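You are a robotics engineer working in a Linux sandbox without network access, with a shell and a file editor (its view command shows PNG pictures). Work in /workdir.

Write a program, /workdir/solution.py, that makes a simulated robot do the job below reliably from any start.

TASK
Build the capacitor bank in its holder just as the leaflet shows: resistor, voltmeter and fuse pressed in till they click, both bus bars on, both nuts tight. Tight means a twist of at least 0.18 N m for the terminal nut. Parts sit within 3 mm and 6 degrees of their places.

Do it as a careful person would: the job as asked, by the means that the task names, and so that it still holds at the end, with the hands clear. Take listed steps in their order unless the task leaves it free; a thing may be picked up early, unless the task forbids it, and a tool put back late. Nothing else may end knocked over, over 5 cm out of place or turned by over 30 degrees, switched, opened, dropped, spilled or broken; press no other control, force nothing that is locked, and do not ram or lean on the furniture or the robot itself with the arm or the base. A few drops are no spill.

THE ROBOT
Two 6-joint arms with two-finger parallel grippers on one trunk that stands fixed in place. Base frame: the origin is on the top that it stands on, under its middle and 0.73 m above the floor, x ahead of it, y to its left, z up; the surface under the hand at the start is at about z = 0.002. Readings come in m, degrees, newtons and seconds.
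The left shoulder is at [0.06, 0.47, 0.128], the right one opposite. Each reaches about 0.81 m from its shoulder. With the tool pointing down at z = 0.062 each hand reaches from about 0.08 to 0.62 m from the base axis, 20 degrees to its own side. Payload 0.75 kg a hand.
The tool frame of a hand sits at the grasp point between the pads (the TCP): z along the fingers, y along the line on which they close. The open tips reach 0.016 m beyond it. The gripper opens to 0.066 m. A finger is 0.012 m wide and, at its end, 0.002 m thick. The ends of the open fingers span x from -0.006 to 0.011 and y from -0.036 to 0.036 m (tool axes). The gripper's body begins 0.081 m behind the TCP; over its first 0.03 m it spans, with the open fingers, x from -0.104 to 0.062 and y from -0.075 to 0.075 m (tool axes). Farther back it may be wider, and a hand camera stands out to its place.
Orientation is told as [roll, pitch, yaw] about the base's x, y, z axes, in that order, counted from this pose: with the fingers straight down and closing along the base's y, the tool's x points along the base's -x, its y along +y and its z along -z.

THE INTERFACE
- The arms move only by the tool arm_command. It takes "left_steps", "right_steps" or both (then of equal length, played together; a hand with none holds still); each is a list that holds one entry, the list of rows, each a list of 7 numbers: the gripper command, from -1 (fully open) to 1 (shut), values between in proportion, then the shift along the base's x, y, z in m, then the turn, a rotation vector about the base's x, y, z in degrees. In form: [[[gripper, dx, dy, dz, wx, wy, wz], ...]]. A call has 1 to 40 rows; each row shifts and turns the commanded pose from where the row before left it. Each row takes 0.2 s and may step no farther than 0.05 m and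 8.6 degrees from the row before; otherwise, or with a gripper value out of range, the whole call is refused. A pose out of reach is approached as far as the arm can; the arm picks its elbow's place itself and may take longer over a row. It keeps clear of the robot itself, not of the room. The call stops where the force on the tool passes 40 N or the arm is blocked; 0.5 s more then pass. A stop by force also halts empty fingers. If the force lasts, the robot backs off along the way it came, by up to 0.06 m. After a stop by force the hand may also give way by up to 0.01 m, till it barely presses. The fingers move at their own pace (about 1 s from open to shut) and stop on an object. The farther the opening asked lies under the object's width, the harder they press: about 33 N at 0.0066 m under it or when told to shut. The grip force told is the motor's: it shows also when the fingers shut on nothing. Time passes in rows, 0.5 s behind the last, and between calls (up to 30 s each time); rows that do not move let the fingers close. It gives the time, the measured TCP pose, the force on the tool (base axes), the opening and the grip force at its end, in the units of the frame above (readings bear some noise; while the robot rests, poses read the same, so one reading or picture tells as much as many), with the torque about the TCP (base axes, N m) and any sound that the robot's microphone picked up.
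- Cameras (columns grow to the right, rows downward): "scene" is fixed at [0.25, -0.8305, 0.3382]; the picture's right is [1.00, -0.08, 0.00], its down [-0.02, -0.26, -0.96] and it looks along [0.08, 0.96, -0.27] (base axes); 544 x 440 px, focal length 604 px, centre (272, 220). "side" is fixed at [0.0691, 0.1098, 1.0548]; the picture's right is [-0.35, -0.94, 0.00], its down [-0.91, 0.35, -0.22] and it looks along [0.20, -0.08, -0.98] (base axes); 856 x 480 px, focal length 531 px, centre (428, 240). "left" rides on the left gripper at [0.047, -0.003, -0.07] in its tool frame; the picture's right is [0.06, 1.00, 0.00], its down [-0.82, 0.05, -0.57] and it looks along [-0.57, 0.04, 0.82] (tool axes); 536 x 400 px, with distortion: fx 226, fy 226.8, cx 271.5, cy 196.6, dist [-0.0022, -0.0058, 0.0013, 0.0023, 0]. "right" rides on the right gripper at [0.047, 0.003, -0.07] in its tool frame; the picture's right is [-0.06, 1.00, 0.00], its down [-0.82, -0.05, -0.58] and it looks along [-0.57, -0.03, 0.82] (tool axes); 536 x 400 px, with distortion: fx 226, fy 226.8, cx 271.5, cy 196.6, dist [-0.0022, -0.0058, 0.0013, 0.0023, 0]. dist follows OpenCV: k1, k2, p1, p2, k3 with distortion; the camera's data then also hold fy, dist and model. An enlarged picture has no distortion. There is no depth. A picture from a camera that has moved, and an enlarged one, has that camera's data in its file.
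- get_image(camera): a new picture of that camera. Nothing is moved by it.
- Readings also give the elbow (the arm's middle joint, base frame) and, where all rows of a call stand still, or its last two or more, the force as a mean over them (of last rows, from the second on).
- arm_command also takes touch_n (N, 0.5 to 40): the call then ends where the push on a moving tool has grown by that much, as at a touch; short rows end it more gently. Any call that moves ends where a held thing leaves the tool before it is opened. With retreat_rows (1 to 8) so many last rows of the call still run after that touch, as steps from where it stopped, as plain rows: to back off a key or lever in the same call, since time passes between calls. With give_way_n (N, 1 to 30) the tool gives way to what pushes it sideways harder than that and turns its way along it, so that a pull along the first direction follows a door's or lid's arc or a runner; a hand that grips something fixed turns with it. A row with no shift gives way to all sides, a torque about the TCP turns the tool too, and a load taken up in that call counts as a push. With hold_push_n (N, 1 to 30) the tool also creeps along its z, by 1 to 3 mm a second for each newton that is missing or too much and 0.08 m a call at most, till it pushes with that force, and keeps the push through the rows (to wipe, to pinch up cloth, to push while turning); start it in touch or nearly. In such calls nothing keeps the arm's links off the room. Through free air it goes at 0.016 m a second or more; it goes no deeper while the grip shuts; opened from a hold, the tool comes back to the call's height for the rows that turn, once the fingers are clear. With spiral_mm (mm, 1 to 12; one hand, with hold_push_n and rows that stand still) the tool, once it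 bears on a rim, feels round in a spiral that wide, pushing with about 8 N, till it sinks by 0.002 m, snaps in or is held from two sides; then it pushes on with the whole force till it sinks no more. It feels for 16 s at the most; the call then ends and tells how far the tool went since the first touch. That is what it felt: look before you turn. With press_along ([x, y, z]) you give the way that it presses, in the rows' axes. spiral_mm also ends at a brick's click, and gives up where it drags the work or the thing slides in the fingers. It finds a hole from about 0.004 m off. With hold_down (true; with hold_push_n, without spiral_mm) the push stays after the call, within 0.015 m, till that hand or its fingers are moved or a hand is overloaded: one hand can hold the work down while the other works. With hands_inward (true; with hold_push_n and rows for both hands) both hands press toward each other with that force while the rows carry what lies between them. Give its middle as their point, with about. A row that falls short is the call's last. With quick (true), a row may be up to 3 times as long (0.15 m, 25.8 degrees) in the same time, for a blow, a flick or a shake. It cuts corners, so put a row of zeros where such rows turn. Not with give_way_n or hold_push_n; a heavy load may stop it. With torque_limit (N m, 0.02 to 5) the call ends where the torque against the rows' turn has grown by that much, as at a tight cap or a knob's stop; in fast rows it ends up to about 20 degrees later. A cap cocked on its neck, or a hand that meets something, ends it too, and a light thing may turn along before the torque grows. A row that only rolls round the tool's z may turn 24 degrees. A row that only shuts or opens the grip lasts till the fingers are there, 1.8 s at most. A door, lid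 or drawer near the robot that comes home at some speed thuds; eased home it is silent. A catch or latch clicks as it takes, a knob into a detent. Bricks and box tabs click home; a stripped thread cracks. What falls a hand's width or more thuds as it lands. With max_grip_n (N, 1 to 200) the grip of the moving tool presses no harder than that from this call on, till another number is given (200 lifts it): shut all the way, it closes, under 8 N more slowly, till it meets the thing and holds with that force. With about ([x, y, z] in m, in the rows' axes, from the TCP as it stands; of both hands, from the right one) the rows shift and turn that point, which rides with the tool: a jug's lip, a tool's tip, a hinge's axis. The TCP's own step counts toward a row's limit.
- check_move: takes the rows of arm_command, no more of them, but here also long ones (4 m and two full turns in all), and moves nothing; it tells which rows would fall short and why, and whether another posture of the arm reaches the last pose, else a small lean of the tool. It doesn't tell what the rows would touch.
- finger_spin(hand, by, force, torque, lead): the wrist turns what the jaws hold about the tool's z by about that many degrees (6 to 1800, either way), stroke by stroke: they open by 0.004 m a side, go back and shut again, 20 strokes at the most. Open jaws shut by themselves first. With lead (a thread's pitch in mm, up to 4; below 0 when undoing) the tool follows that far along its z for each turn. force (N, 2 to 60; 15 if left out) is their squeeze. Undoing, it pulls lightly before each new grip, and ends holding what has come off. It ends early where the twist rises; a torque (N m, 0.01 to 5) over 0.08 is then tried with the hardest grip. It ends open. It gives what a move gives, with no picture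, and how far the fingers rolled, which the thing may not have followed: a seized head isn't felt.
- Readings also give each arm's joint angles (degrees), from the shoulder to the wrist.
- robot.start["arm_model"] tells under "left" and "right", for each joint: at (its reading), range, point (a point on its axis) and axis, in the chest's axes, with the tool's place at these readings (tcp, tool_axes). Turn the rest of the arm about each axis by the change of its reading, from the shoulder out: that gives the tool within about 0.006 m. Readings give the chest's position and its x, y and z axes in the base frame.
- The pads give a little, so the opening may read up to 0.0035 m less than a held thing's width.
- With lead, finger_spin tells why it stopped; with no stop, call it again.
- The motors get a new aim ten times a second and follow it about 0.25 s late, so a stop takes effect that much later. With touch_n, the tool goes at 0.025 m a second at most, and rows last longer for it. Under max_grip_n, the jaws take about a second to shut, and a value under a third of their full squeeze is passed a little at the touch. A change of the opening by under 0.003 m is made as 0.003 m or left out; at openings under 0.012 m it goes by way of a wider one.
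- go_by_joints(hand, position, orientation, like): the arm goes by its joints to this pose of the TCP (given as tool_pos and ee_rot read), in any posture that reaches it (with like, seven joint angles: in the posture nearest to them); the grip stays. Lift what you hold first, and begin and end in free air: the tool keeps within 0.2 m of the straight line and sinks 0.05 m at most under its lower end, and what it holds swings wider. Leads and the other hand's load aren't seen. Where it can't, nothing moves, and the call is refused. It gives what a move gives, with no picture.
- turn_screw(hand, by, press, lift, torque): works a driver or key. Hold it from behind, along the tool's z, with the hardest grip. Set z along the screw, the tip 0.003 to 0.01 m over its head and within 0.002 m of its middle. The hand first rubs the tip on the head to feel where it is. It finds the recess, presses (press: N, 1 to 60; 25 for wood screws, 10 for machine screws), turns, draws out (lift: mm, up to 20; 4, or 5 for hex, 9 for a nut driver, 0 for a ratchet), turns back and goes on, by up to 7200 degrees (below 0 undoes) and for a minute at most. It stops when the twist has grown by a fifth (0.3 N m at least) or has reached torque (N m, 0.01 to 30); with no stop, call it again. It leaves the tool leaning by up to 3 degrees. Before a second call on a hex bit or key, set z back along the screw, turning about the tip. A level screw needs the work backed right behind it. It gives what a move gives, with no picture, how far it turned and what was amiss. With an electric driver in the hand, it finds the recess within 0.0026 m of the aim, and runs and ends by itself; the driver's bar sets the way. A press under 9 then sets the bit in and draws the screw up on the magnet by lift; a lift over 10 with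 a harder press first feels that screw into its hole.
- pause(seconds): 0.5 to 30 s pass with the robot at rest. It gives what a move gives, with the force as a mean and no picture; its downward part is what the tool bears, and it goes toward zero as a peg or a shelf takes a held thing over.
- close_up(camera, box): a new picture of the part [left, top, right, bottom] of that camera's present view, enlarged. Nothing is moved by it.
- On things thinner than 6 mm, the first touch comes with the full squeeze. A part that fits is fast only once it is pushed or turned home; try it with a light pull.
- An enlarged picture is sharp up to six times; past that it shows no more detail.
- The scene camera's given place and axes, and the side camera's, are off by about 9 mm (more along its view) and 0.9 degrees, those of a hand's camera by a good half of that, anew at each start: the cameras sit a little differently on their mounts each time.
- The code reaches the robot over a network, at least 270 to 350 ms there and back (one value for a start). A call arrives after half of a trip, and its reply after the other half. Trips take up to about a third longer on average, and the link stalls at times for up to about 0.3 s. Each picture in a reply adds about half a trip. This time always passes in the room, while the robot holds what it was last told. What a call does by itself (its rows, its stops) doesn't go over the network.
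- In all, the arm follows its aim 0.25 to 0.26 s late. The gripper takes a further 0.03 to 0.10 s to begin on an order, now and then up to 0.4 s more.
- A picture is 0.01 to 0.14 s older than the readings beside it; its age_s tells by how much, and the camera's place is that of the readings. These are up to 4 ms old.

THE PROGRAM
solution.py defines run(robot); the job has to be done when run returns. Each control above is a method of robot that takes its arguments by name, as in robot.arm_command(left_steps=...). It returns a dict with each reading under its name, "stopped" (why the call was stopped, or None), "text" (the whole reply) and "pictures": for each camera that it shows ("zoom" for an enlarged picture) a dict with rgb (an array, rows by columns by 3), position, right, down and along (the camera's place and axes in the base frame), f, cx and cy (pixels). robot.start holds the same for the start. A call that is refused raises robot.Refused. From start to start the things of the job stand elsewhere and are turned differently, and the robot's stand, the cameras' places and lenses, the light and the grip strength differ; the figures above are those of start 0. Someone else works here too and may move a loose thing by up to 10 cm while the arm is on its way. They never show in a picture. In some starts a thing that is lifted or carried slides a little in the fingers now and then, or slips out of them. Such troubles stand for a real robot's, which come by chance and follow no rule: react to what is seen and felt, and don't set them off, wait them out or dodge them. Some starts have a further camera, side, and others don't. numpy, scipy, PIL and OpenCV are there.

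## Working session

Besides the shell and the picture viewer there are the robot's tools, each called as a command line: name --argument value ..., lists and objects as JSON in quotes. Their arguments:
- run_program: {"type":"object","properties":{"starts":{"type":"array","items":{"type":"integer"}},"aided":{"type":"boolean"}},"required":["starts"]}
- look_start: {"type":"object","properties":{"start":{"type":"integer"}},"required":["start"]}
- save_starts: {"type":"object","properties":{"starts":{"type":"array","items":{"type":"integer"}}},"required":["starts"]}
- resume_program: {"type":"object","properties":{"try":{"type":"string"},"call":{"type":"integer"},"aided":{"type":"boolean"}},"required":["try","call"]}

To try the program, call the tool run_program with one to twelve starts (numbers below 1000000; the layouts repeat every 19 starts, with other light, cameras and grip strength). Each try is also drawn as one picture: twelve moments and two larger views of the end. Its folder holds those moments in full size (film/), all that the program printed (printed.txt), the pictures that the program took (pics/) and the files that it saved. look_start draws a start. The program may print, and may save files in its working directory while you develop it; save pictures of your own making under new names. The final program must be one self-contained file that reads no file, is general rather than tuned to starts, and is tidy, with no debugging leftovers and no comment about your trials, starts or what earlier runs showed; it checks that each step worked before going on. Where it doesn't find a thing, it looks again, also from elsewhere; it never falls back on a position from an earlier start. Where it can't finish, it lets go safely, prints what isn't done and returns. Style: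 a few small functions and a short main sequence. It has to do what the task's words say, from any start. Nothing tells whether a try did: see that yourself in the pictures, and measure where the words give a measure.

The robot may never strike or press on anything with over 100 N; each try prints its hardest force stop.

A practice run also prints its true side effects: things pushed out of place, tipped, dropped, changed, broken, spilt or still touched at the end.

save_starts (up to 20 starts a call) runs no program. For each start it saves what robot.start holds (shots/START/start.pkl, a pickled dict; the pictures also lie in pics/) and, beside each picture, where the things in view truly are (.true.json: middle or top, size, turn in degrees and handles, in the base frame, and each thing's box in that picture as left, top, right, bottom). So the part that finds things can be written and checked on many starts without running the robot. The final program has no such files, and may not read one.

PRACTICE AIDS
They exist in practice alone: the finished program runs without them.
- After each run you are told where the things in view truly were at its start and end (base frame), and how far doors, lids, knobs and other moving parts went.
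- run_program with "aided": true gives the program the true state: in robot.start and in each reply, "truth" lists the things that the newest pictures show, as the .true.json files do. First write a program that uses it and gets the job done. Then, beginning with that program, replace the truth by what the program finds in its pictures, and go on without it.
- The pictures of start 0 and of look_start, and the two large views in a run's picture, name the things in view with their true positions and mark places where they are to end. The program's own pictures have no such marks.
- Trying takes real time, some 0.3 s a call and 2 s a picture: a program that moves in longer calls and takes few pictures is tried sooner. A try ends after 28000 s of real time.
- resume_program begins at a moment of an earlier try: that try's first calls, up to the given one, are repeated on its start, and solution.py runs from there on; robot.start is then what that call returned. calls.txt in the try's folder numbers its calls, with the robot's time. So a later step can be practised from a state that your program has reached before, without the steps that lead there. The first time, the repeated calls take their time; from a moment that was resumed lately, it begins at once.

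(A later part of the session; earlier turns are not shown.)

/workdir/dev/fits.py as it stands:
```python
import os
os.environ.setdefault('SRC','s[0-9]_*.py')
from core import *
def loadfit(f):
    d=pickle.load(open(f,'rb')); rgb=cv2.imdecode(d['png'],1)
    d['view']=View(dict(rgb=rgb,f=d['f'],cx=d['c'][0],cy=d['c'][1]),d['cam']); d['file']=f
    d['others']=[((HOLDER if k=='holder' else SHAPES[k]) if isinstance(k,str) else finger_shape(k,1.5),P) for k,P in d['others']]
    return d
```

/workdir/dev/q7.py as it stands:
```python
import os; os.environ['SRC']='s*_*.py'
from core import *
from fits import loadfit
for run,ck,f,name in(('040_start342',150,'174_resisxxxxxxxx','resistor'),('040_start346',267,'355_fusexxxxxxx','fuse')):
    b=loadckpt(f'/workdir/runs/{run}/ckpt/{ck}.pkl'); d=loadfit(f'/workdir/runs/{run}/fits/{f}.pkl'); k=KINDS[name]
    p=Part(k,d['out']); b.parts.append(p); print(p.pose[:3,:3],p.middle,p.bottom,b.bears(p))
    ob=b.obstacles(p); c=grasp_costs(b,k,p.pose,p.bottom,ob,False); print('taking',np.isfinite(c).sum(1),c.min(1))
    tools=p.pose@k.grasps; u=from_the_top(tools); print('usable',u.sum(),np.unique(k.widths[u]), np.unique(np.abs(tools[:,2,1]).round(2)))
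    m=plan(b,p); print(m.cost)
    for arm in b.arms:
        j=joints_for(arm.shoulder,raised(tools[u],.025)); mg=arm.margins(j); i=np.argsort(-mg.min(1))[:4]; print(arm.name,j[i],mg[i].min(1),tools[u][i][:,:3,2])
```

```bash
cd /workdir; cat src/s4_arm.py src/s5_calibration.py
```

```text
# ---------------------------------------------------------------- an arm with its gripper and camera

DOWN = np.diag([-1.0, 1, -1, 1])
FULL_OPENING = 0.066


class Trouble(Exception):
    """A step that could not be done."""


def camera_pose(picture):
    axes = Rotation.from_matrix(np.array([picture["right"], picture["down"], picture["along"]]).T)
    return pose(picture["position"], axes.as_rotvec())


class Arm:
    """Poses and joint angles are the true ones, as far as the calibration (offsets, mount) knows them."""

    def __init__(self, robot, name):
        self.robot, self.name = robot, name
        self.shoulder = carry(pose(robot.start["chest position"]), robot.start["arm_model"][name]["point"][1])
        self.lens = robot.start["pictures"][name]
        self.offsets, self.grip, self.clicks = np.zeros(6), -1.0, 0
        self.take(robot.start)
        self.mount = inv(self.tool) @ camera_pose(self.lens)

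    def take(self, reply, aim=None):
        """Note the readings of a reply. Without a known aim, the joints are taken to rest at their sag."""
        turn = Rotation.from_euler("xyz", reply[self.name + "_ee_rot"], degrees=True).as_rotvec()
        self.read = joints_for(self.shoulder, pose(reply[self.name + "_tool_pos"], turn) @ DOWN)
        self.opening, self.reply = reply[self.name + "_grip_width"], reply
        self.aim = self.read + np.mean(lag_range(self.read), 0) if aim is None else aim
        self.clicks += reply["text"].count("snap") - reply["text"].count("pop")

    @property
    def limits(self):
        return np.array([WAIST_RANGES[self.name]] + OTHER_RANGES).T + self.offsets

    def margins(self, joints):
        return np.minimum(joints - self.limits[0], self.limits[1] - joints)

    @property
    def joints(self):
        return self.read + self.offsets

    @property
    def tool(self):
        return tool_at(self.shoulder, self.joints)

    def call(self, control, **arguments):
        try:
            return getattr(self.robot, control)(**arguments)
        except self.robot.Refused as refusal:
            raise Trouble(f"the robot refused a call ({refusal})")

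    def command(self, aims, rest, **options):
        """Lead the joints' aim through these angles, then stand still for some rows."""
        poses = tool_at(self.shoulder, np.vstack([self.aim] + list(aims) + [aims[-1]] * rest))
        shifts, turns = np.diff(poses[:, :3, 3], axis=0), twist(poses[1:] @ inv(poses[:-1]))[:, 3:] / DEG
        pieces = np.maximum(norm(shifts) / 0.048, norm(turns) / np.where(norm(shifts) < 1e-7, 23, 8.4)).astype(int) + 1
        rows = [[self.grip, *step] for step in np.repeat(np.c_[shifts, turns] / pieces[:, None], pieces, 0).tolist()]
        for first in range(0, len(rows), 40):
            reply = self.call("arm_command", **{self.name + "_steps": [rows[first:first + 40]]}, **options)
            if reply["stopped"] or "out of reach" in reply["text"]:
                return self.take(reply)
        self.take(reply, aims[-1])

    def follow(self, path, rest=2, pace=0.04):
        """Move through these joint angles in free air, leading each joint by its sag and friction."""
        here, lag, aims = self.joints, self.aim - self.read, []
        for goal in np.clip(path, *self.limits):
            steps = np.linspace(here, goal, 9)
            poses = tool_at(self.shoulder, steps)
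            moves = twist(inv(poses[:-1]) @ poses[1:])
            rows = int(8 * max(norm(moves[:, :3]).max() / pace, norm(moves[:, 3:]).max() / (7 * DEG))) + 1
            for joints in np.linspace(here, goal, rows + 1)[1:]:
                lag = np.clip(lag + (goal - here) / rows, *lag_range(joints))
                aims.append(joints - self.offsets + lag)
            here = goal
        self.command(aims, rest)
        self.aim = self.read + np.clip(self.aim - self.read, *lag_range(self.read))
        if self.reply["stopped"]:
            raise Trouble(f"the {self.name} hand was stopped on its way ({self.reply['stopped']})")

    def correction(self, joints, target, points):
        """The change of elbow and wrist that brings these points of the tool to where the target pose has them.

        Waist and shoulder stay, since they start with a jerk.
        """
        def miss(angles):
            tool = tool_at(self.shoulder, angles)
            gaps = (carry(tool, points) - carry(target, points)) * (1, 1, 0.5) / np.sqrt(len(points))
            return np.r_[gaps.ravel() / MM, 0.3 * twist(inv(target) @ tool)[3:] / DEG]

        error = miss(joints)
        slopes = np.array([(miss(joints + 0.1 * step) - error) / 0.1 for step in np.eye(6)[2:]]).T
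        return np.r_[0, 0, np.linalg.lstsq(slopes, -error, rcond=None)[0]]

    def poised(self, target, points, height):
        """The joint angles this high over the target from which elbow and wrist alone can reach it."""
        joints = self.reachable(target)
        for _ in range(2):
            joints = joints + self.correction(joints, raised(target, height), points)
        return joints

    def relax(self, joints=slice(None)):
        """Take the load off these joints, so that they rest in the middle of their friction."""
        aim = self.aim.copy()
        aim[joints] = (self.read + np.mean(lag_range(self.read), 0))[joints]
        self.command([aim], 0)

    def trim(self, target, points):
        """A short step toward the target; returns by how much the points stayed higher than meant."""
        step = 0.85 * self.correction(self.joints, target, points)
        meant = carry(tool_at(self.shoulder, self.joints + step), points)[:, 2].mean()
        self.command(np.linspace(self.aim, self.aim + step, int(abs(step).max() / 0.8) + 2)[1:], 1)
        return carry(self.tool, points)[:, 2].mean() - meant

    def miss(self, target, points):
        """How far these points of the tool lie beside (at most) and over (in the mean) their places."""
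        gaps = carry(self.tool, points) - carry(target, points)
        return norm(gaps[:, :2]).max(), gaps[:, 2].mean()

    def roll(self, angle, pace, rest=1, **options):
        """Turn the last joint alone, by this many degrees a row."""
        step = np.eye(6)[5] * (angle - self.joints[5])
        self.command(np.linspace(self.aim, self.aim + step, int(abs(step[5]) / pace) + 2)[1:], rest, **options)

    def open_to(self, opening):
        """Choose the opening for the next moves."""
        self.grip = float(np.clip(1 - 2 * opening / FULL_OPENING, -1, 1))
        return opening

    def set_opening(self, opening):
        self.open_to(opening)
        self.command([self.aim], 1)

    def view(self, points=None):
        """A picture, enlarged around these points of the room if any are given."""
        size = np.array(self.lens["rgb"].shape[1::-1])
        middle, scale = size / 2, 1.0
        if points is not None:
            local = carry(inv(self.tool @ self.mount), points)
            pixels = self.lens["f"] * local[:, :2] / np.maximum(local[:, 2:], 0.02) + (self.lens["cx"], self.lens["cy"])
            low, high = np.clip([pixels.min(0), pixels.max(0)], 0, size)
            scale = np.clip(((high - low + 16) / size).max(), 0.2, 1)
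            middle = np.clip((low + high) / 2, scale * size / 2, size - scale * size / 2)
        corners = np.r_[middle - scale * size / 2, middle + scale * size / 2].round().astype(int)
        reply = self.call("close_up", camera=self.name, box=corners.tolist())
        return View(reply["pictures"]["zoom"], self.tool @ self.mount)

    def fingers(self):
        return finger_shape(self.opening / MM, 1.5), self.tool

    def reachable(self, tool):
        """Joint angles for this pose, leaning the tool about its grasp point as far as the reach demands."""
        outward = tool[:3, 3] - self.shoulder
        axis = np.cross(tool[:3, 2], outward)
        for lean in np.arange(0, 60, 0.5):
            turn = pose(turn=axis / norm(axis) * lean * DEG)
            joints = joints_for(self.shoulder, pose(tool[:3, 3]) @ turn @ pose(-tool[:3, 3]) @ tool)
            if joints[2] >= self.limits[0, 2] and joints[4] <= self.limits[1, 4]:
                break
        return joints.clip(*self.limits)


# ---------------------------------------------------------------- finding the holder and calibrating the arms on it

def aimed(arm, point, distance, outward=0, sideways=0, roll=0):
    """The joint angles from which the hand's camera sees the point, with the tool leaning and rolled so."""
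    bearing = flat(*point, heading(point - arm.shoulder))
    return arm.reachable(bearing @ spin("y", -outward) @ spin("x", sideways) @ spin("z", roll) @ DOWN
                         @ pose((-0.02, 0, -distance)))


PARKING = np.array([0.26, 0, 0.17])


def is_parked(arm):
    return norm(arm.tool[:3, 3] - arm.shoulder - PARKING) < 0.05


def park(arm):
    """Take the hand up and out of the other one's way."""
    if not is_parked(arm):
        arm.follow([arm.reachable(raised(arm.tool, max(0.2 - arm.tool[2, 3], 0))),
                    arm.reachable(pose(arm.shoulder + PARKING) @ DOWN)], 0)


def from_above(view, height, step):
    """The view laid out on a level: its features, which cells it sees, and the cells' places."""
    xs, ys = np.arange(-0.06, 0.66, step), np.arange(-0.62, 0.62, step)
    places = np.stack(np.broadcast_arrays(xs[:, None], ys[None], height), -1)
    pixels = view.project(places)
    return sample(view.features, pixels), view.inside(pixels).astype(np.float32), places


def find_holder(view, others):
    """The holder's pose and found share, from where the pattern of its plate and sockets matches best."""
    def contrast(light, seen):
        fine, coarse = (cv2.GaussianBlur(light * seen, (0, 0), s) / (cv2.GaussianBlur(seen, (0, 0), s) + 1e-3)
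                        for s in (1.5, 7))
        return np.tanh((fine - coarse) / 0.06) * seen

    colours, seen, places = from_above(view, PLATE_TOP, 2 * MM)
    picture, guesses = contrast(colours[..., 2], seen), []
    cells = np.stack(np.meshgrid(*[np.arange(-180, 181, 2)] * 2, 0, indexing="ij"), -1)[:, :, 0]
    for yaw in range(-130, -49, 4):
        x, y, _ = np.moveaxis(carry(spin("z", -yaw), cells), -1, 0)
        pattern = np.where((abs(x) < 155) & (y > -82) & (y < 38), 0.12, 0).astype(np.float32)
        pattern[np.hypot(x - 85, y - FRONT_ROW) < 13] = -0.12
        for middle, length, width in ((-85, 29, 11.5), (0, 28, 17)):
            pattern[abs(np.maximum(abs(x - middle) - length, abs(y - FRONT_ROW) - width) + 2.5) < 2.5] = -0.12
        pattern = contrast(pattern, np.ones_like(pattern))
        match = cv2.filter2D(picture, -1, pattern / np.sum(pattern ** 2), borderType=cv2.BORDER_CONSTANT)
        guesses.append((match.max(), *places.reshape(-1, 3)[match.argmax()], yaw))
    return max((fit_holder(view, flat(*guess[1:]), others) for guess in sorted(guesses)[-4:]), key=lambda f: f[1])


def fit_holder(view, guess, others):
    spread = [0.03] * 3 + [0.1] * 3
    return fit([view], HOLDER, fit([view], HOLDER, guess, spread, 0.015, others)[0], spread, 0.005, others)


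def sighting(view, T, information):
    """A fitted pose as the camera saw it, and the matrix that scales its errors to their spread."""
    spread = np.linalg.inv(information + 0.01 * np.eye(6)) + np.diag(np.repeat([0.2 * MM, 0.12 * DEG], 3) ** 2)
    return inv(view.camera) @ T, np.linalg.cholesky(np.linalg.inv(spread)).T


def adjust(arms, told, holder, sightings):
    """Set the arms' joint offsets and camera mounts to what explains the sightings; returns the holder's pose."""
    spread = np.r_[np.tile([1.2, 0.8, 0.8, 2.5, 1.2, 3] + [4 * MM] * 3 + [0.4 * DEG] * 3, 2), 0.05, 0.05, 10]

    def apply(x):
        for arm, mount, own in zip(arms, told, (x * spread)[:24].reshape(2, 12)):
            arm.offsets, arm.mount = own[:6], pose(own[6:9], own[9:]) @ mount
        dx, dy, turn = (x * spread)[24:]
        return flat(holder[0, 3] + dx, holder[1, 3] + dy, PLATE_TOP, heading(holder[:, 0]) + turn)

    def errors(x):
        place, misses = apply(x), []
        for arm, read, seen, scale in sightings:
            chain = np.eye(4) if read is None else inv(place) @ tool_at(arm.shoulder, read + arm.offsets)
            misses.append(scale @ twist(chain @ arm.mount @ seen))
        return np.concatenate(misses + [x])

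    return apply(least_squares(errors, np.zeros(27), loss="soft_l1", f_scale=2, max_nfev=30).x)


def calibrate(arms):
    """Show the holder to each hand's camera from many sides; returns the holder's pose."""
    told, sightings, holder = [arm.mount for arm in arms], [], None
    looks = [(30, 0.24, 10, 0, 60), (30, 0.18, 10, 0, 140), (80, 0.17, 0, 0, 90), (70, 0.17, 15, 25, 30),
             (-30, 0.18, 35, 0, -20), (60, 0.16, 10, -25, -80), (50, 0.15, 5, 0, -140), (110, 0.15, 0, 0, -60),
             (60, 0.26, 40, 0, 0)]
    for arm in arms:
        views, side = [], np.sign(arm.shoulder[1])
        for y, x in itertools.product((0.03, 0.15), (0.35, 0.25, 0.45)):
            if holder is None:
                arm.follow([aimed(arm, np.array([x, side * y, 0]), 0.28, 10, 0, side * 55)])
                found, share, _ = find_holder(arm.view(), [arm.fingers()])
                holder = found if share > 0.5 else None
        if holder is None:
            raise Trouble("the holder was not found")
        for along, distance, outward, sideways, roll in looks:
            point = carry(holder, (-side * along * MM, -0.025, 0))
            arm.follow([aimed(arm, point, distance, outward, side * sideways, side * roll)])
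            views.append(view := arm.view())
            found, share, information = fit_holder(view, holder, [arm.fingers()])
            if share < 0.6:
                found, share, information = find_holder(view, [arm.fingers()])
            if share >= 0.6:
                sightings.append((arm, arm.read, *sighting(view, found, information)))
                holder = adjust(arms, told, holder, sightings)
        if sum(seen[0] is arm for seen in sightings) < 5:
            raise Trouble("the holder could not be seen well enough")
        for view in views:
            view.camera = arm.mount
        found, share, information = fit(views, finger_shape(arm.opening / MM), np.eye(4),
                                        [2 * MM] * 3 + [0.2 * DEG] * 3, 0.005)
        if share > 0.6:
            sightings.append((arm, None, *sighting(views[0], found, information)))
            holder = adjust(arms, told, holder, sightings)
        park(arm)
    return holder
```

```bash
cd /workdir; cat src/s2_fit.py; cat dev/harness.py dev/stale.py dev/drops2.py; cat dev/build.py
```

```text
# ---------------------------------------------------------------- fitting shapes to pictures

def features(rgb):
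    """Two hue components and a weak brightness: shading and colour casts change them little."""
    r, g, b = np.moveaxis(np.asarray(rgb, np.float32), -1, 0)
    total = r + g + b + 24
    return np.stack([(r - g) / total, ((r + g) / 2 - b) / total, 0.2 * np.log(total)], -1)


def sample(image, pixels):
    grid = np.asarray(pixels, np.float32).reshape(len(pixels), -1, 2)
    return cv2.remap(image, grid, None, cv2.INTER_LINEAR, borderMode=cv2.BORDER_REPLICATE)


def doubled(x, y):
    """A direction as its double angle, so that opposite ones count the same."""
    return np.stack([x * x - y * y, 2 * x * y], -1)


def sharp_edges(rgb):
    """The direction across each sharp edge, whatever its colours; soft shadows give next to nothing."""
    fine, coarse = (cv2.GaussianBlur(rgb.astype(np.float32), (0, 0), sigma) for sigma in (1, 5))
    (fine_y, fine_x), (coarse_y, coarse_x) = (np.gradient(a, axis=(0, 1)) for a in (fine, coarse))
    steep, slow = (fine_x ** 2 + fine_y ** 2).sum(-1), (coarse_x ** 2 + coarse_y ** 2).sum(-1)
    return doubled(fine_x, fine_y).sum(2) * ((1 - 1.8 * slow / (steep + 1)).clip(0) / (steep + 25))[..., None]


class View:
    """An undistorted picture and the pose of its camera."""

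    def __init__(self, picture, camera):
        self.rgb, self.camera = picture["rgb"], camera
        self.f, self.centre = picture["f"], np.array([picture["cx"], picture["cy"]])
        self.size = np.array(self.rgb.shape[1::-1])
        self.features = features(cv2.GaussianBlur(self.rgb.astype(np.float32), (0, 0), 0.8))
        self.edges = sharp_edges(self.rgb)

    def project(self, points):
        local = carry(inv(self.camera), points)
        return self.f * local[..., :2] / np.maximum(local[..., 2:], 1e-3) + self.centre - 0.5

    def rays(self, pixels):
        pixels = np.atleast_2d(pixels)
        return np.c_[(pixels + 0.5 - self.centre) / self.f, np.ones(len(pixels))] @ self.camera[:3, :3].T

    def on_level(self, pixels, z):
        rays = self.rays(pixels)
        return self.camera[:3, 3] + rays * (z - self.camera[2, 3]) / np.minimum(rays[:, 2:], -1e-3)

    def inside(self, pixels, margin=2):
        return np.all((pixels >= margin) & (pixels < self.size - margin - 1), axis=-1)

    def scale(self, point):
        """Pixels to the metre at this point."""
        return self.f / max(carry(inv(self.camera), point)[2], 0.08)

    def cast(self, pixels, scene):
        """Paint, depth and index in the scene of what each pixel should show ("" and -1: the ground)."""
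        paints = np.full(len(pixels), "", "U8")
        depths, owners = np.full(len(pixels), np.inf), np.full(len(pixels), -1)
        rays = self.rays(pixels)
        for owner, (shape, T) in enumerate(scene):
            eye, local = carry(inv(T), self.camera[:3, 3]), rays @ T[:3, :3]
            to_camera = inv(self.camera) @ T
            for paint, corners, planes in shape.solids:
                seen = carry(to_camera, corners)
                near = np.arange(len(pixels))
                if seen[:, 2].min() > 1e-3:
                    outline = self.f * seen[:, :2] / seen[:, 2:] + self.centre
                    near = np.flatnonzero(np.all((pixels > outline.min(0) - 2) & (pixels < outline.max(0) + 2), 1))
                if len(near):
                    slope = local[near] @ planes[:, :3].T
                    t = -(planes[:, :3] @ eye + planes[:, 3]) / np.where(slope == 0, 1e-12, slope)
                    enter, leave = np.where(slope < 0, t, 0).max(1), np.where(slope < 0, np.inf, t).min(1)
                    hit = (enter < leave) & (enter < depths[near])
                    paints[near[hit]], depths[near[hit]], owners[near[hit]] = paint, enter[hit], owner
        return paints, depths, owners


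PAINT_FEATURES = {paint: features(rgb) for paint, rgb in PAINTS.items()}
PAINT_LOOKS = {paint: features([rgb, SHEENS.get(paint, rgb)]) for paint, rgb in PAINTS.items()}


def edge_normals(view, T, points, tangents):
    pixels = view.project(carry(T, points))
    along = view.project(carry(T, points + 1e-4 * tangents)) - pixels
    return pixels, along[:, ::-1] * (1, -1) / np.maximum(norm(along), 1e-9)[:, None]


def outline(view, shape, T, others, most=700):
    """The shape's edge points that part two paints in this view: points, tangents, inner and outer paint."""
    sight = shape.edges[:, :3] - carry(inv(T), view.camera[:3, 3])
    edges = shape.edges[(sight * shape.edges[:, 6:9]).sum(1) * (sight * shape.edges[:, 9:12]).sum(1) < 0]
    edges = edges[view.inside(view.project(carry(T, edges[:, :3])), 4)]
    edges = edges[::len(edges) // (2 * most) + 1]
    points, tangents = edges[:, :3], edges[:, 3:6]
    pixels, normals = edge_normals(view, T, points, tangents)
    outward = view.project(carry(T, points + 1e-4 * (edges[:, 6:9] + edges[:, 9:12]))) - pixels
    sign = np.sign((outward * normals).sum(1))[:, None]
    probes = np.vstack([pixels + step * sign * normals for step in (-2.5, -0.4, 0.4, 2.5)])
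    paints, depths, _ = (a.reshape(4, -1) for a in view.cast(probes, [(shape, T)] + others))
    own = np.array([shape.solids[int(i)][0] for i in edges[:, 12]], "U8")
    depth = carry(inv(view.camera) @ T, points)[:, 2]
    keep = ((paints[0] == own) & (paints[1] == own) & (paints[2] != own) & (paints[2] == paints[3])
            & (paints[2] != "any") & (depths[1] > depth - 0.006) & (depths[2] > depth - 0.001))
    return points[keep], (tangents * sign)[keep], own[keep], paints[2][keep]


def find_edges(view, T, edges, reach):
    """Where the expected step of colour lies across each edge point: offset (px), strength, pixels, normals."""
    points, tangents, inner, outer = edges
    pixels, normals = edge_normals(view, T, points, tangents)
    steps = np.arange(-int(reach) - 2, int(reach) + 3)
    probes = pixels[:, None] + steps[:, None] * normals[:, None]
    profile = sample(view.features, probes)
    change = profile[:, :-2] - profile[:, 2:]
    behind = np.array([PAINT_FEATURES.get(paint, seen) for paint, seen in zip(outer, profile[:, -1])])
    looks = np.array([PAINT_LOOKS[paint] for paint in inner])
    wanted = looks - behind[:, None]
    wanted[np.isin(inner, ("black", "finger")) & (outer == ""), :, 2] = -0.15
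    scores = np.einsum("nsk,nlk->lns", change, wanted / np.maximum(norm(wanted), 0.05)[..., None] ** 2)
    score = np.maximum(scores[0], scores[1] * np.exp(-(norm(profile[:, :-2] - looks[:, 1:]) / 0.15) ** 2))
    sharp = (sample(view.edges, probes[:, 1:-1]) * doubled(*normals.T)[:, None]).sum(-1)
    score = np.maximum(score, 0.3 * sharp)
    peaks = (score[:, 1:-1] >= score[:, :-2]) & (score[:, 1:-1] >= score[:, 2:])
    ranked = np.where(peaks, np.minimum(score[:, 1:-1], 0.5), 0) * np.exp(-0.7 * (steps[2:-2] / reach) ** 2)
    best, rows = ranked.argmax(1) + 1, np.arange(len(points))
    a, b, c = (score[rows, best + k] for k in (-1, 0, 1))
    offset = steps[best + 1] + np.clip(0.5 * (a - c) / np.minimum(a - 2 * b + c, -1e-6), -0.5, 0.5)
    return offset, np.clip((b - 0.06) / 0.12, 0, 1) * (ranked.max(1) > 0), pixels, normals


def seek(view, shape, T, plane, reach, degrees, others):
    """T slid and turned within this plane (its x and y) to where its outline lies best along sharp edges."""
    points, tangents, _, _ = outline(view, shape, T, others, 100)
    if not len(points):
        return T
    step = max(1.2 * MM, reach / 8)
    lever = norm(carry(inv(plane) @ T, points)[:, :2]).max()
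    turns = spin("z", np.linspace(-degrees, degrees, min(2 * int(degrees * DEG * lever / step) + 3, 61)))
    shifts = np.array([pose(shift) for shift in lattice((-reach, -reach, 0), (reach, reach, 0), step)])
    guesses = (plane @ shifts[:, None] @ turns @ inv(plane) @ T).reshape(-1, 4, 4)
    edges = cv2.GaussianBlur(view.edges, (0, 0), max(0.55 * step * view.scale(T[:3, 3]), 1))
    wanted = doubled(*edge_normals(view, T, points, tangents)[1].T)
    return guesses[(sample(edges, view.project(carry(guesses, points))) * wanted).sum((1, 2)).argmax()]


def locate(view, shape, T, plane, reach, degrees, spread, others):
    """The better of the fits from T itself and from the best place around it: its pose and found share."""
    near = fit([view], shape, T, spread, 0.004, others)[:2]
    if near[1] > 0.9:
        return near
    far = fit([view], shape, seek(view, shape, T, plane, reach, degrees, others), spread, 0.003, others)[:2]
    return far if far[1] > near[1] + 0.03 else near


def fit(views, shape, T, spread, reach, others=()):
    """Move a shape onto its edges in the views, searching up to reach (m) away.

    spread: how far (3 x m, 3 x rad, in its own axes) it may lie from T.
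    Returns the pose, the share of its outline that was found, and the information matrix.
    """
    prior, stiffness = T, np.diag(1 / np.square(spread))
    scales = [view.scale(T[:3, 3]) for view in views]
    for stage, shrink in enumerate((1, 0.7, 0.45, 0.25, 0.12, 0, 0)):
        if stage in (0, 2, 5):
            outlines = [outline(view, shape, T, list(others)) for view in views]
        found = []
        for view, edges, scale in zip(views, outlines, scales):
            if len(edges[0]):
                span = np.clip(reach * scale * shrink, 3, 60)
                offset, strength, pixels, normals = find_edges(view, T, edges, span)
                found.append((view, edges[0], pixels + offset[:, None] * normals, normals, strength, span))
        if not found:
            return T, 0.0, np.zeros((6, 6))
        for _ in range(3):
            error = twist(inv(prior) @ T)
            information, pull, share = np.zeros((6, 6)), -stiffness @ error, []
            for view, points, targets, normals, strength, span in found:
                miss = ((targets - view.project(carry(T, points))) * normals).sum(1)
                weight = strength / (1 + (miss / (0.3 * span)) ** 2) ** 2 / (span * 0.7) ** 2
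                slopes = edge_slopes(view, T, points, normals)
                information += slopes.T @ (weight[:, None] * slopes)
                pull += slopes.T @ (weight * miss)
                share.append(strength * (np.abs(miss) < 1.5))
            step = np.linalg.solve(information + stiffness, pull)
            T = T @ pose(step[:3], step[3:])
    return T, float(np.concatenate(share).mean()), information


def edge_slopes(view, T, points, normals):
    """How each edge point moves across its edge (px) with a small motion of the shape in its own axes."""
    to_camera = inv(view.camera) @ T
    local = carry(to_camera, points)
    across = np.c_[normals, -(normals * local[:, :2]).sum(1) / local[:, 2]] * (view.f / local[:, 2:])
    across = across @ to_camera[:3, :3]
    return np.c_[across, np.cross(points, across)]
import pickle,time,glob,os,re,sys,traceback
np.set_printoptions(precision=1,suppress=True,linewidth=200)
LOG=open('log.txt','w',buffering=1)
def log(*a): print(f'[{SPY.n:3d} {SPY.t:6.1f}]',*a,file=LOG)
def six(T): t=twist(T); return np.r_[t[:3]*1000,t[3:]/DEG]
class Spy:
    def __init__(s): s.n=0; s.t=0; s.truth=[]; s.pic=0; s.known={}
    def bind(s,robot): s.robot=robot; s.start=robot.start; s.Refused=robot.Refused; s.t=robot.start['t']; s.truth=robot.start.get('truth',[]); s.watch(); return s
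    def watch(s):
        for t in s.truth:
            if 'centre' in t and t['name'] not in('leaflet',):
                old=s.known.setdefault(t['name'],[]); c=np.array(t['centre']); key=(c,t['yaw'],t.get('tilt'))
                if not any(norm(o[0]-c)<.0025 and abs(wrapped(o[1]-t['yaw']))<6 for o in old):
                    old.append(key)
                    if s.t>105 and c[2]<.06 and not QUIET[0]: log('      TRUTH',t['name'],c*1000,t['yaw'],t.get('tilt'))
    def __getattr__(s,name):
        def call(**k):
            r=getattr(s.robot,name)(**k); s.n+=1; s.t=r.get('t',s.t); s.last=r
            if r.get('truth'): s.truth=r['truth']; s.watch()
            extra=[l for l in r['text'].splitlines() if not re.match(r'\s*(t:|(left|right)_(tool_pos|ee_rot|contact_force|moment|grip_width|finger_force|joint angles|elbow|mean force)|chest|truth|.*joints allow a turn|.*stops so far)',l)]
            if name not in('close_up','get_image') and (r.get('stopped') or name!='arm_command' or len(extra)>0 or re.search('click|thud|sound|crack|heard',r['text'])): log('   *',name,r.get('stopped'),' / '.join(extra)[:600])
            return r
        return call
SPY=Spy()
def draw_fit(view,shape,T,others):
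    img=view.rgb.copy(); e=outline(view,shape,T,list(others))
    if len(e[0]):
        off,st,px,n=find_edges(view,T,e,3)
        for p,s,o in zip(px,st,off): cv2.circle(img,tuple(p.round().astype(int).tolist()),1,(0,255,0) if s>0.5 and abs(o)<1.5 else (255,0,255),-1)
    return img
QUIET=[True]
def keep(view,shape,T,out,share,others,who,**more):
    name=next((k for k,v in SHAPES.items() if v is shape),'holder')
    os.makedirs('fits',exist_ok=True); f=f'fits/{SPY.n:03d}_{name[:5].replace(' ','_')}'
    while os.path.exists(f+'.pkl'): f+='x'
    cv2.imwrite(f+'.jpg',draw_fit(view,shape,out,others)[:,:,::-1])
    v=view; pickle.dump(dict(f=v.f,c=v.centre,cam=v.camera,name=name,T=T,out=out,share=share,who=who,png=cv2.imencode('.png',v.rgb)[1],others=[(next((k for k,q in SHAPES.items() if q is sh),'holder' if sh is HOLDER else round(2000*sh.solids[0][1][:,1].__abs__().min()+1.5,1)),P) for sh,P in others],**more),open(f+'.pkl','wb'))
    log(f'  fit {who} {name} share {share:.2f} moved',six(inv(T)@out),'at',out[:3,3]*1000)
def caller():
    f=sys._getframe(2)
    while f.f_code.co_name in('settle','<listcomp>','<genexpr>','likeliest','identify'): f=f.f_back
    return f.f_code.co_name
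_fit=fit
def fit(views,shape,T,spread,reach,others=()):
    out=_fit(views,shape,T,spread,reach,others)
    if not QUIET[0] and caller() in('place_seen','review'): keep(views[0],shape,T,out[0],out[1],others,caller())
    return out
_loc=locate
def locate(view,shape,T,plane,reach,degrees,spread,others):
    out=_loc(view,shape,T,plane,reach,degrees,spread,others); keep(view,shape,T,out[0],out[1],others,caller(),plane=plane,spread=spread); return out
_trim=Arm.trim
def trim(self,target,points):
    r=_trim(self,target,points); g=(carry(self.tool,points)-carry(target,points))*1000
    lag=(carry(tool_at(self.shoulder,self.aim),points)-carry(tool_at(self.shoulder,self.read),points)).mean(0)*1000
    log('    trim miss',g.mean(0),f'max {norm(g[:,:2]).max():.1f} rot',six(self.tool@inv(target))[3:],'z',round(carry(self.tool,points)[:,2].min()*1000,1),'lag',lag,'F',np.array(self.reply[self.name+'_contact_force']),f'short {r*1000:.1f}'); return r
Arm.trim=trim
_so=Arm.set_opening
def set_opening(self,o):
    T=self.tool; _so(self,o); log(f'    opening {o*1000:.0f} -> {self.opening*1000:.1f} force',self.reply[self.name+'_finger_force'],'tool moved',six(inv(T)@self.tool))
Arm.set_opening=set_opening
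def checkpoint(label,arms,bench,**more):
    st=dict(arms=[{k:v for k,v in a.__dict__.items() if k not in('robot','reply')} for a in arms],holder=bench.holder,parts=[(p.kind.name,{k:v for k,v in p.__dict__.items() if k!='kind'}) for p in bench.parts],n=SPY.n,more=more,lost=bench.lost,upset=bench.is_upset,mishaps=bench.mishaps)
    os.makedirs('ckpt',exist_ok=True); pickle.dump(st,open(f'ckpt/{SPY.n}.pkl','wb')); log('CHECKPOINT',label,'call',SPY.n)
def restore(robot):
    if robot.start['t']<5: return None
    path=open('/workdir/dev/resume.txt').read().split()[0]; st=pickle.load(open(path,'rb')); arms=[]
    for d in st['arms']:
        a=Arm.__new__(Arm); a.__dict__.update(d); a.__dict__.setdefault('clicks',0); a.robot=robot; a.reply=robot.start; arms.append(a)
    b=Bench(arms,st['holder'])
    for name,d in st['parts']:
        p=Part(KINDS[name],None); p.__dict__.update(d); b.parts.append(p)
    b.lost=st.get('lost'); b.is_upset=st.get('upset',False); b.mishaps=st.get('mishaps',[])
    SPY.n=st['n']; return arms,b,st['more']
def lean(T): return round(np.degrees(np.arccos(min(1,-T[2,2])))*(1 if T[2,0]<0 else -1))
def describe(m): return f'{m.part.kind.name} cost {m.cost:.1f} {m.arm.name} lean {lean(m.part.pose@m.grasp)}>{lean(m.goal@m.grasp)} width {m.width*1000:.0f} from {m.part.middle*1000} to {m.goal[:3,3]*1000} place {m.place}'
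def true_of(part):
    ts=[truth_part(t) for t in SPY.truth if NAMES.get(t['name'])==part.kind.name]
    if ts:
        t=min(ts,key=lambda t:norm(t.middle-part.middle)); return t.middle*1000,[(x['yaw'],x['tilt']) for x in SPY.truth if 'centre' in x and norm(np.array(x['centre'])-t.middle)<1e-4]
_ex=examine
def examine(bench,kind,T):
    p=_ex(bench,kind,T)
    log('EXAMINE',kind.name,carry(T,kind.middle)*1000,'->',*((p.middle*1000,round(heading(p.pose[:,2 if kind.name in('fuse','can') and abs(p.pose[2,2])<.5 else 0])),p.pose[2,:3],true_of(p)) if p else ['NO'])); return p
_lk=likest
def likest(*a):
    r=_lk(*a)
    if sys._getframe(2).f_code.co_name!='glimpses': log('  likest',[round(float(m),3) for _,m in r[:6]])
    return r
_gl=glimpses
def glimpses(bench,kind,*a):
    r=_gl(bench,kind,*a); log('GLIMPSES',kind.name,' '.join(f'({T[0,3]:.2f},{T[1,3]:.2f})' for T in r)); return r
_hc=has_its_colour
def has_its_colour(*a):
    r=_hc(*a)
    if not r: log('  WRONG COLOUR')
    return r
_li=look_into
def look_into(bench,kind,goal):
    p=_li(bench,kind,goal); log('INTO',kind.name,*((six(inv(goal)@p.pose),'foot %.1f'%(1000*carry(inv(goal)@p.pose,kind.foot)[:,2].max()),true_of(p)) if p else ['NOT SEEN'])); return p
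_fp2=find_parts; STALE=[False]
def find_parts(bench):
    _fp2(bench)
    if STALE[0]: return
    STALE[0]=True; rng=np.random.default_rng(int(abs(bench.holder[1,3])*1e7))
    early=[p for p in bench.parts if p.kind.name in('resistor','voltmeter','fuse')]
    def crowd(p):
        pts=carry(p.pose,p.kind.bounds)
        return min([norm(pts-q.middle).min() for q in early if q is not p]+[norm(pts-(x,y,0)).min()+.03 for x in(.15,.245) for y in(-.1,0,.1)])+rng.uniform(0,.03)
    for p in sorted([p for p in bench.parts if p.kind.name!='resistor'],key=crowd)[:3]:
        for _ in range(300):
            a,r=rng.uniform(0,6.283),rng.uniform(.04,.1); T=pose((r*np.cos(a),r*np.sin(a),0))@p.pose; pts=carry(T,lattice(p.kind.middle-p.kind.size/2,p.kind.middle+p.kind.size/2,.01))
            if clearance(pts,bench.obstacles(p))>.008 and bench.is_own(pts).all() and pts[:,0].min()>.04:
                log('STALE',p.kind.name,p.middle*1000,'believed',carry(T,p.kind.middle)*1000); print('stale',p.kind.name); p.pose=T; break

RNG=[None]; COUNT=collections.Counter(); DROP_P=0.2; DROP_MAX=1; DROP_KINDS=[k for k in KINDS if k!='can']; LAST_KIND='nut'
def rng_of(bench):
    if RNG[0] is None: RNG[0]=np.random.default_rng(int(abs(bench.holder[1,3])*1e7))
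    return RNG[0]
_ct=carry_to
def carry_to(bench,move,goal):
    arm,kind=move.arm,move.part.kind; rng=rng_of(bench)
    if sys._getframe(1).f_code.co_name=='_br' or sys._getframe(1).f_code.co_name=='bring':
      if kind.name in DROP_KINDS and COUNT[kind.name]<DROP_MAX and rng.random()<DROP_P:
        COUNT[kind.name]+=1; u=rng.uniform(0.1,0.999); _f=Arm.follow
        def follow(self,path,rest=2,pace=.04):
            if self is not arm: return _f(self,path,rest,pace)
            way=[self.joints]+list(path); k=u*(len(way)-1); i=int(k)
            _c=Arm.command
            def command(self,aims,rest,**o):
                poses=tool_at(self.shoulder,np.vstack([self.aim]+list(aims)))
                rows=np.c_[np.ones(len(poses)-1),np.diff(poses[:,:3,3],axis=0),twist(poses[1:]@inv(poses[:-1]))[:,3:]/DEG]
                rows[-2:,0]=1-2*min(self.opening+.012,.066)/.066
                for a in range(0,len(rows),40): r=self.robot.arm_command(**{self.name+'_steps':[rows[a:a+40].tolist()]})
                self.take(r)
            Arm.command=command
            try: _f(self,way[1:i+1]+[way[i]+(k-i)*(way[i+1]-way[i])],0,pace)
            finally: Arm.command=_c
            self.set_opening(min(self.opening+.008,.066)); self.set_opening(0)
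            log('INDUCED DROP',kind.name,round(u,2),self.tool[:3,3]*1000); print('induced drop',kind.name); raise Trouble('induced drop')
        Arm.follow=follow
        try: _ct(bench,move,goal)
        finally: Arm.follow=_f
    _ct(bench,move,goal)
_br=bring
def bring(bench,move):
    arm=move.arm
    if move.part.kind.name=='can' and not COUNT['slide'] and move.part.is_upright and rng_of(bench).random()<0:
        COUNT['slide']+=1; arm.set_opening(.046); arm.follow([arm.reachable(raised(arm.tool,.019))],pace=.01); arm.set_opening(0); log('INDUCED SLIDE')
    _br(bench,move)
_in=install
def install(bench,kind):
    if list(KINDS).index(kind.name)>list(KINDS).index(LAST_KIND): raise Trouble('the test ends here')
    _in(bench,kind)
import glob,sys
s=''.join(open(f).read() for f in sorted(glob.glob('/workdir/src/s*_*.py')))
for f in sys.argv[1:]: s+='\n\n'+open('/workdir/dev/'+f).read()
open('/workdir/solution.py','w').write(s); compile(s,'s','exec'); print(len(s.splitlines()),'lines')
```

```bash
cd /workdir; cp -r src bak/src_0405; cd dev; OMP_NUM_THREADS=1 python3 q7.py; cat core.py; cat t_full.py; cat resume.txt; cat e5.py
```

```text
[[ 0.71  0.18 -0.68]
 [ 0.66  0.16  0.73]
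 [ 0.24 -0.97 -0.  ]] [0.29 0.04 0.02] 0.004567022802015638 True
taking [57 27] [4.39 4.51]
usable 72 [0.02] [0.   0.24 0.97]
inf
left [[-43.26  33.53  87.63 -49.5   71.41 -64.06]
 [-43.47  33.68  87.73 -49.64  71.1  -63.98]
 [-43.65  33.81  87.81 -49.75  70.86 -63.92]
 [-43.81  33.01  87.53 -49.52  71.46 115.11]] [32.3  32.08 31.91 31.75] [[-0.53 -0.49 -0.69]
 [-0.53 -0.49 -0.69]
 [-0.53 -0.49 -0.69]
 [-0.53 -0.49 -0.69]]
right [[  66.27   44.01   55.24   -1.68   77.37   23.63]
 [  66.27   43.89   55.07   -1.68   77.66   23.62]
 [  66.28   43.75   54.85   -1.68   78.02   23.62]
 [  66.54   42.46   58.17   -1.71   75.99 -156.05]] [7.73 7.73 7.72 6.86] [[ 0.05  0.04 -1.  ]
 [ 0.05  0.04 -1.  ]
 [ 0.05  0.04 -1.  ]
 [ 0.05  0.04 -1.  ]]
[[ 0.59  0.   -0.8 ]
 [ 0.8  -0.    0.59]
 [-0.   -1.   -0.  ]] [ 0.07 -0.35  0.01] 0.0008606956880304554 True
taking [0 0] [inf inf]
usable 52 [0.02] [0.   0.26 0.5  0.71 0.87 0.97 1.  ]
inf
left [[-80.59  77.64  11.31 -50.84 129.04 116.35]
 [-80.72  77.75  11.31 -50.84 128.87 116.35]
 [-81.54  75.76  11.31 -41.32 124.9  120.46]
 [-81.66  75.89  11.31 -41.31 124.72 120.46]] [-19.76 -19.76 -19.76 -19.76] [[-0.7   0.51 -0.5 ]
 [-0.7   0.51 -0.5 ]
 [-0.62  0.45 -0.64]
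 [-0.62  0.45 -0.64]]
right [[ 88.46 -37.32 158.22  -0.1   59.19 -55.01]
 [ 88.46 -36.69 158.7   -0.1   58.08 -55.01]
 [ 85.87 -38.41 158.73  -0.1   59.77 122.4 ]
 [ 85.86 -37.78 159.22  -0.11  58.65 122.4 ]] [-13.09 -13.34 -13.37 -13.85] [[ 0. -0. -1.]
 [ 0. -0. -1.]
 [ 0. -0. -1.]
 [ 0. -0. -1.]]
import glob,json,pickle,os,sys
def _src(pats):
    for p in pats:
        for f in sorted(glob.glob('/workdir/src/'+p)):
            exec(compile(open(f).read(),f,'exec'),globals())
_src(os.environ.get('SRC','s*_*.py').split())
np.set_printoptions(precision=2,suppress=True,linewidth=170)
def campose(p):
    T=np.eye(4); T[:3,:3]=Rotation.from_matrix(np.array([p['right'],p['down'],p['along']]).T).as_matrix(); T[:3,3]=p['position']; return T
def loadpic(path):
    if path.endswith('.png'): path=path[:-4]
    p={k:(np.array(v) if isinstance(v,list) else v) for k,v in json.load(open(path+'.json')).items()}
    p['rgb']=cv2.imread(path+'.png')[:,:,::-1].copy()
    return undist(p)
def undist(p):
    if 'dist' in p:
        p=dict(p)
        K=np.array([[p['f'],0,p['cx']],[0,p['fy'],p['cy']],[0,0,1]]); K2=K.copy(); K2[1,1]=p['f']
        p['rgb']=cv2.undistort(p['rgb'],K,np.array(p.pop('dist')),None,K2)
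    return p
def loadview(path):
    p=loadpic(path); return View(p,campose(p))
def draw(view,shape,T,others=(),img=None,k=2,reach=3):
    if img is None: img=cv2.resize(view.rgb,None,fx=k,fy=k,interpolation=cv2.INTER_CUBIC)
    e=outline(view,shape,T,list(others))
    if len(e[0]):
        off,st,px,n=find_edges(view,T,e,reach)
        for p,s,o in zip(px,st,off):
            cv2.circle(img,tuple(((p+0.5)*k-0.5).round().astype(int)),1,(0,255,0) if s>0.5 and abs(o)<1.5 else (255,0,255),-1 if k>1 else 1)
    return img
def save(name,rgb): cv2.imwrite('/workdir/pics/'+name,np.ascontiguousarray(rgb[:,:,::-1]))
def grid(ims,cols,name='a.png',w=None):
    if w: ims=[cv2.resize(i,(w,int(w*i.shape[0]/i.shape[1])),interpolation=cv2.INTER_AREA) for i in ims]
    H=max(i.shape[0] for i in ims); W=max(i.shape[1] for i in ims)
    ims=[np.pad(i,((0,H-i.shape[0]),(0,W-i.shape[1]),(0,0))) for i in ims]
    while len(ims)%cols: ims.append(ims[0]*0)
    save(name,np.vstack([np.hstack(ims[k:k+cols]) for k in range(0,len(ims),cols)]))
def show6(T): t=twist(T); return np.r_[t[:3]*1000,t[3:]/DEG]
def loadckpt(path):
    st=pickle.load(open(path,'rb')); arms=[]
    for d in st['arms']:
        a=Arm.__new__(Arm); a.__dict__.update(d); arms.append(a)
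    b=Bench(arms,st['holder'])
    for name,d in st['parts']:
        p=Part(KINDS[name],None); p.__dict__.update(d); b.parts.append(p)
    return b
def logged(step):
    def wrapper(bench,m):
        checkpoint(m.part.kind.name,bench.arms,bench); log('MOVE',describe(m))
        try: step(bench,m)
        except Exception as e:
            log('TROUBLE',repr(e),'hand',m.arm.tool[:3,3]*1000,'opening',m.arm.opening,'truth',true_of(m.part)); raise
        log('RESULT',six(inv(m.goal)@m.part.pose),true_of(m.part),'goal',carry(m.goal,m.part.kind.middle)*1000)
    return wrapper
put_aside,fit_in=logged(put_aside),logged(fit_in)
_fp=find_parts
def find_parts(bench):
    QUIET[0]=False; checkpoint('find',bench.arms,bench); _fp(bench); log('MISSING',[k.name for k in bench.missing()])
_ch=check_hold
def check_hold(m):
    _ch(m); log('held',six(m.part.held@m.grasp),m.arm.opening)
_pu=push
def push(arm,target,points,*a):
    r=_pu(arm,target,points,*a); log('  pushed',r,np.array(arm.miss(target,points))*1000); return r
_ro=Arm.roll
def roll(self,*a,**k):
    _ro(self,*a,**k); log('    roll',a,self.tool[:3,3]*1000,'j6 %.1f'%self.joints[5],'M',self.reply[self.name+'_moment'][2],self.opening,[(t['centre'][2],t['yaw']) for t in SPY.truth if t['name']=='terminal nut' and norm(np.array(t['centre'])-self.tool[:3,3])<.04])
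Arm.roll=roll
_run=run
def run(robot):
    global calibrate,Bench,Arm,install
    robot=SPY.bind(robot); st=restore(robot); t0=time.process_time()
    try:
        if not st: return _run(robot)
        arms,bench,more=st; QUIET[0]=False
        try:
            for kind in KINDS.values():
                while bench.free_places(kind): install(bench,kind)
        except Trouble as e: print('GAVE UP',e)
        for a in arms: park(a)
    finally:
        import resource; log('END cpu',round(time.process_time()-t0),'rss',resource.getrusage(0).ru_maxrss//1000)
_hcg=has_caught
def has_caught(arm):
    r=_hcg(arm); log('CAUGHT',r); return r
_let=lettering
def lettering(*a):
    r=_let(*a)
    if r: log('  lettering %.3f'%r)
    return r
/workdir/runs/033_start224/ckpt/243.pkl
import os; os.environ['SRC']='s*_*.py'
from core import *
from fits import loadfit
import re
n=0; ims=[]
for d_ in sorted(glob.glob('/workdir/runs/0[34][0-9]_start*')):
    if not os.path.exists(d_+'/log.txt'): continue
    for l in open(d_+'/log.txt'):
        m=re.match(r'\[ *(\d+) +[\d.]+\] +fit (look_at|look_into) (.*?) share ([\d.]+)',l)
        if not m or not .4<float(m[4])<.85: continue
        for f in glob.glob(f"{d_}/fits/{int(m[1]):03d}_{m[3][:5].replace(' ','_')}*.pkl"):
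            d=loadfit(f)
            if abs(d['share']-float(m[4]))>.006 or d['who']!=m[2]: continue
            k=KINDS[m[3]]; T=d['out']; n+=1
            for _ in range(2): T,more,_=fit([d['view']],k.shape,T,LEANING,.004,d['others'])
            if more>d['share']+.1:
                print(len(ims),f[14:],m[2],f"{d['share']:.2f} -> {more:.2f}",(carry(T,k.middle)-carry(d['out'],k.middle))*1000,f"turn {norm(twist(inv(d['out'])@T)[3:])/DEG:.1f}")
                im=draw(d['view'],k.shape,T,d['others'],k=1); cv2.putText(im,str(len(ims)),(5,30),0,1,(255,0,255),2); ims.append(im)
            break
print(n); grid(ims[:24],6,w=300)
```

```bash
cd /workdir; cat src/s1_shapes.py; grep -n "levelled\|from_the_top" src/*.py
```

```text
# ---------------------------------------------------------------- shapes: painted convex solids

PAINTS = {
    "plate": (200, 200, 198), "rim": (235, 235, 233), "wall": (140, 140, 138), "black": (50, 50, 54),
    "red": (200, 55, 52), "brass": (205, 165, 60), "blue": (35, 60, 165), "green": (60, 160, 90),
    "yellow": (205, 180, 45), "orange": (205, 100, 45), "copper": (200, 125, 65), "white": (220, 220, 222),
    "lid": (65, 65, 68), "key": (165, 170, 180), "glass": (85, 80, 75), "hole": (50, 35, 20),
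    "boss": (205, 165, 60), "finger": (45, 43, 42), "any": (175, 185, 180),
}
SHEENS = {"brass": (255, 255, 250), "boss": (255, 255, 250), "copper": (120, 50, 25), "blue": (130, 160, 210)}


def box(x, y, z, bevel=0):
    """Corners of a box with these ranges and bevelled edges."""
    corners = np.array(list(itertools.product(x, y, z)), float)
    inward = np.sign(corners.mean(0) - corners) * bevel
    return np.vstack([corners + inward * (1 - keep) for keep in np.eye(3)])


def lathe(profile, at=(0, 0), angles=np.arange(0, 360, 10)):
    """Corners of an upright round solid with this profile of (radius, height)."""
    return np.array([(at[0] + r * np.cos(a), at[1] + r * np.sin(a), z) for r, z in profile for a in angles * DEG])


def disc(radius, z, at=(0, 0)):
    return lathe([(radius, z - 0.05), (radius, z)], at)


class Shape:
    """Solids, given as (paint, corners in mm), with points along their edges. "any" only hides things."""

    def __init__(self, solids, spacing=1.5):
        self.solids, edges = [], []
        for paint, corners in solids:
            corners = np.unique(corners.round(6), axis=0) * MM
            hull = ConvexHull(corners)
            normals = hull.equations[:, :3]
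            self.solids.append((paint, corners[hull.vertices], np.unique(hull.equations.round(7), axis=0)))
            for i, k in itertools.product(range(len(normals)), range(3)):
                j = hull.neighbors[i, k]
                if paint != "any" and i < j and normals[i] @ normals[j] < 0.9999:
                    a, b = corners[np.delete(hull.simplices[i], k)]
                    count = int(norm(b - a) / (spacing * MM) + 0.7)
                    for t in (np.arange(count) + 0.5) / max(count, 1):
                        edges.append(np.r_[a + t * (b - a), (b - a) / norm(b - a), normals[i], normals[j],
                                           len(self.solids) - 1])
        self.edges = np.array(edges).reshape(-1, 13)
        self.corners = np.vstack([corners for _, corners, _ in self.solids])
        self.blocks = [((c.max(0) + c.min(0)) / 2, np.ptp(c, axis=0) / 2, len(c) > 30) for _, c, _ in self.solids
                       if np.ptp(c[:, 2]) > 1.5 * MM]


def socket(x, length, width):
    """The four walls of a socket in the holder's front row."""
    ranges = [((x - length, x + length), sorted((FRONT_ROW + s * width, FRONT_ROW + s * (width - 3.2))))
              for s in (-1, 1)]
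    ranges += [(sorted((x + s * length, x + s * (length - 3.2))), (FRONT_ROW - width, FRONT_ROW + width))
               for s in (-1, 1)]
    return [("black", box(xs, ys, (0, 6.7))) for xs, ys in ranges]


def holder_shape():
    solids = [("plate", box((-155, 155), (-82, 38.1), (-5, 0), 1))] + socket(-85, 28.6, 11.1) + socket(0, 27.6, 16.6)
    solids += [("black", lathe([(12.8, 0), (12.8, 11.8)], (85, FRONT_ROW))), ("any", disc(11, 11.9, (85, FRONT_ROW)))]
    for x in RINGS:
        solids += [("wall", lathe([(24.7, 0), (24.7, 14)], (x, 0))), ("rim", disc(24.7, 14.05, (x, 0))),
                   ("wall", disc(21.6, 14.1, (x, 0))), ("any", box((x - 6, x + 6), (-25, -20), (0, 14.2)))]
    for paint, at in POSTS.items():
        solids += [(paint, lathe([(10.5, 0), (8.8, 63.3)], at)),
                   ("brass", lathe([(3.2, 63.3), (3.2, 73.5), (2.2, 75)], at))]
    return Shape(solids, 2)


def can_shape():
    solids = [("blue", lathe([(18.65, 0), (20, 1.5), (20, 60)])), ("lid", disc(18, 60.15)),
              ("key", box((-3.7, 3.7), (-26, -19), (0, 14.6))), ("any", box((-7.5, 7.5), (-20.3, -18), (14.6, 58)))]
    for paint, at in (("white", (0, -10)), ("red", (0, 10))):
        solids += [(paint, lathe([(7.05, 60), (7.05, 61.25)], at)), ("any", lathe([(5, 60), (5, 63), (2.6, 70.5)], at))]
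    return Shape(solids)


def bar_shape(paint):
    solids = [(paint, box((-119, 119), (-7.5, 7.5), (0, 3))), (paint, box((-41, -13), (-6, 6), (3, 27), 1))]
    for x in range(-108, 109, 54):
        solids += [("copper", disc(6.5, 3.1, (x, 0))), ("any", disc(4, 3.2, (x, 0)))]
    return Shape(solids)


def finger_shape(opening, halo=0):
    """Both fingers in the tool's frame; with a halo (mm) they only hide what is behind them."""
    solids = []
    for side in (-1, 1):
        tip = box((-1.6 - halo, 8.2 + halo), (-halo / 2, 1.9 + halo), (16.7 + halo,) * 2)
        root = box((-19.3 - halo, 18.6 + halo), (4.8 - halo / 2, 23.7 + halo), (-34.3, -34.3))
        for paint, corners in (("any" if halo else "finger", np.vstack([tip, root])),
                               ("any", np.vstack([root, box((-32, 32), (9, 32), (-62, -45))]))):
            solids.append((paint, (corners + (0, opening / 2, 0)) * (1, side, 1)))
    return Shape(solids)


FRONT_ROW, RINGS, POSTS = -58, (-81, -27, 27, 81), {"black": (-135, -10), "red": (135, 10)}
PLATE_TOP = 0.01
LETTERING = ((-18.5, -11.5), (-9, -3), (1.2, 12.2), (14.6, 18.3))
HOLDER = holder_shape()
SHAPES = {
    "resistor": Shape([("green", box((-25, 25), (-7.6, 7.6), (0, 22), 1.15))]
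                      + [("any", box(word, (-2.2, 2.2), (22, 22.05))) for word in LETTERING], 1),
    "voltmeter": Shape([("yellow", box((-24, 24), (-13.05, 13.05), (0, 24.15), 1.2)),
                        ("glass", box((-18.5, 18.5), (-2.7, 9.65), (24, 24.6)))], 1),
    "fuse": Shape([("orange", lathe([(9, 12.5), (9, 30.5), (7.5, 32)])),
                   ("brass", lathe([(7.5, 0), (8.7, 1.2), (8.7, 12.5)]))], 1),
    "can": can_shape(),
    "black bar": bar_shape("black"),
    "red bar": bar_shape("red"),
    "nut": Shape([("brass", lathe([(12.9, 5), (13.85, 6.2), (13.85, 16.6), (12.9, 18)])), ("hole", disc(3.2, 18.05)),
                  ("boss", lathe([(8.1, 0), (8.7, 0.6), (8.7, 5)])), ("hole", disc(3.2, 0))], 1),
}
src/s6_bench.py:43:def from_the_top(tools):
src/s6_bench.py:78:def levelled(T):
src/s7_planner.py:18:    usable = from_the_top(tools) & ((lean < 3) & (kind.shallow == 0) if is_screwing else lean < 90 - 45 * fitting)
src/s7_planner.py:43:    rests = [UPRIGHT] + [levelled(part.pose)] * (not part.is_upright) + [ON_SIDE] * int(part.pose[2, 2] < -0.9)
src/s8_finder.py:115:    T, share = locate(view, kind.shape, levelled(T), pose(carry(T, kind.middle)), reach, 3 if kind.is_long else 20,
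src/sa_assembly.py:48:    below = raised(levelled(part.pose), move.goal[2, 3] - part.pose[2, 3])
```

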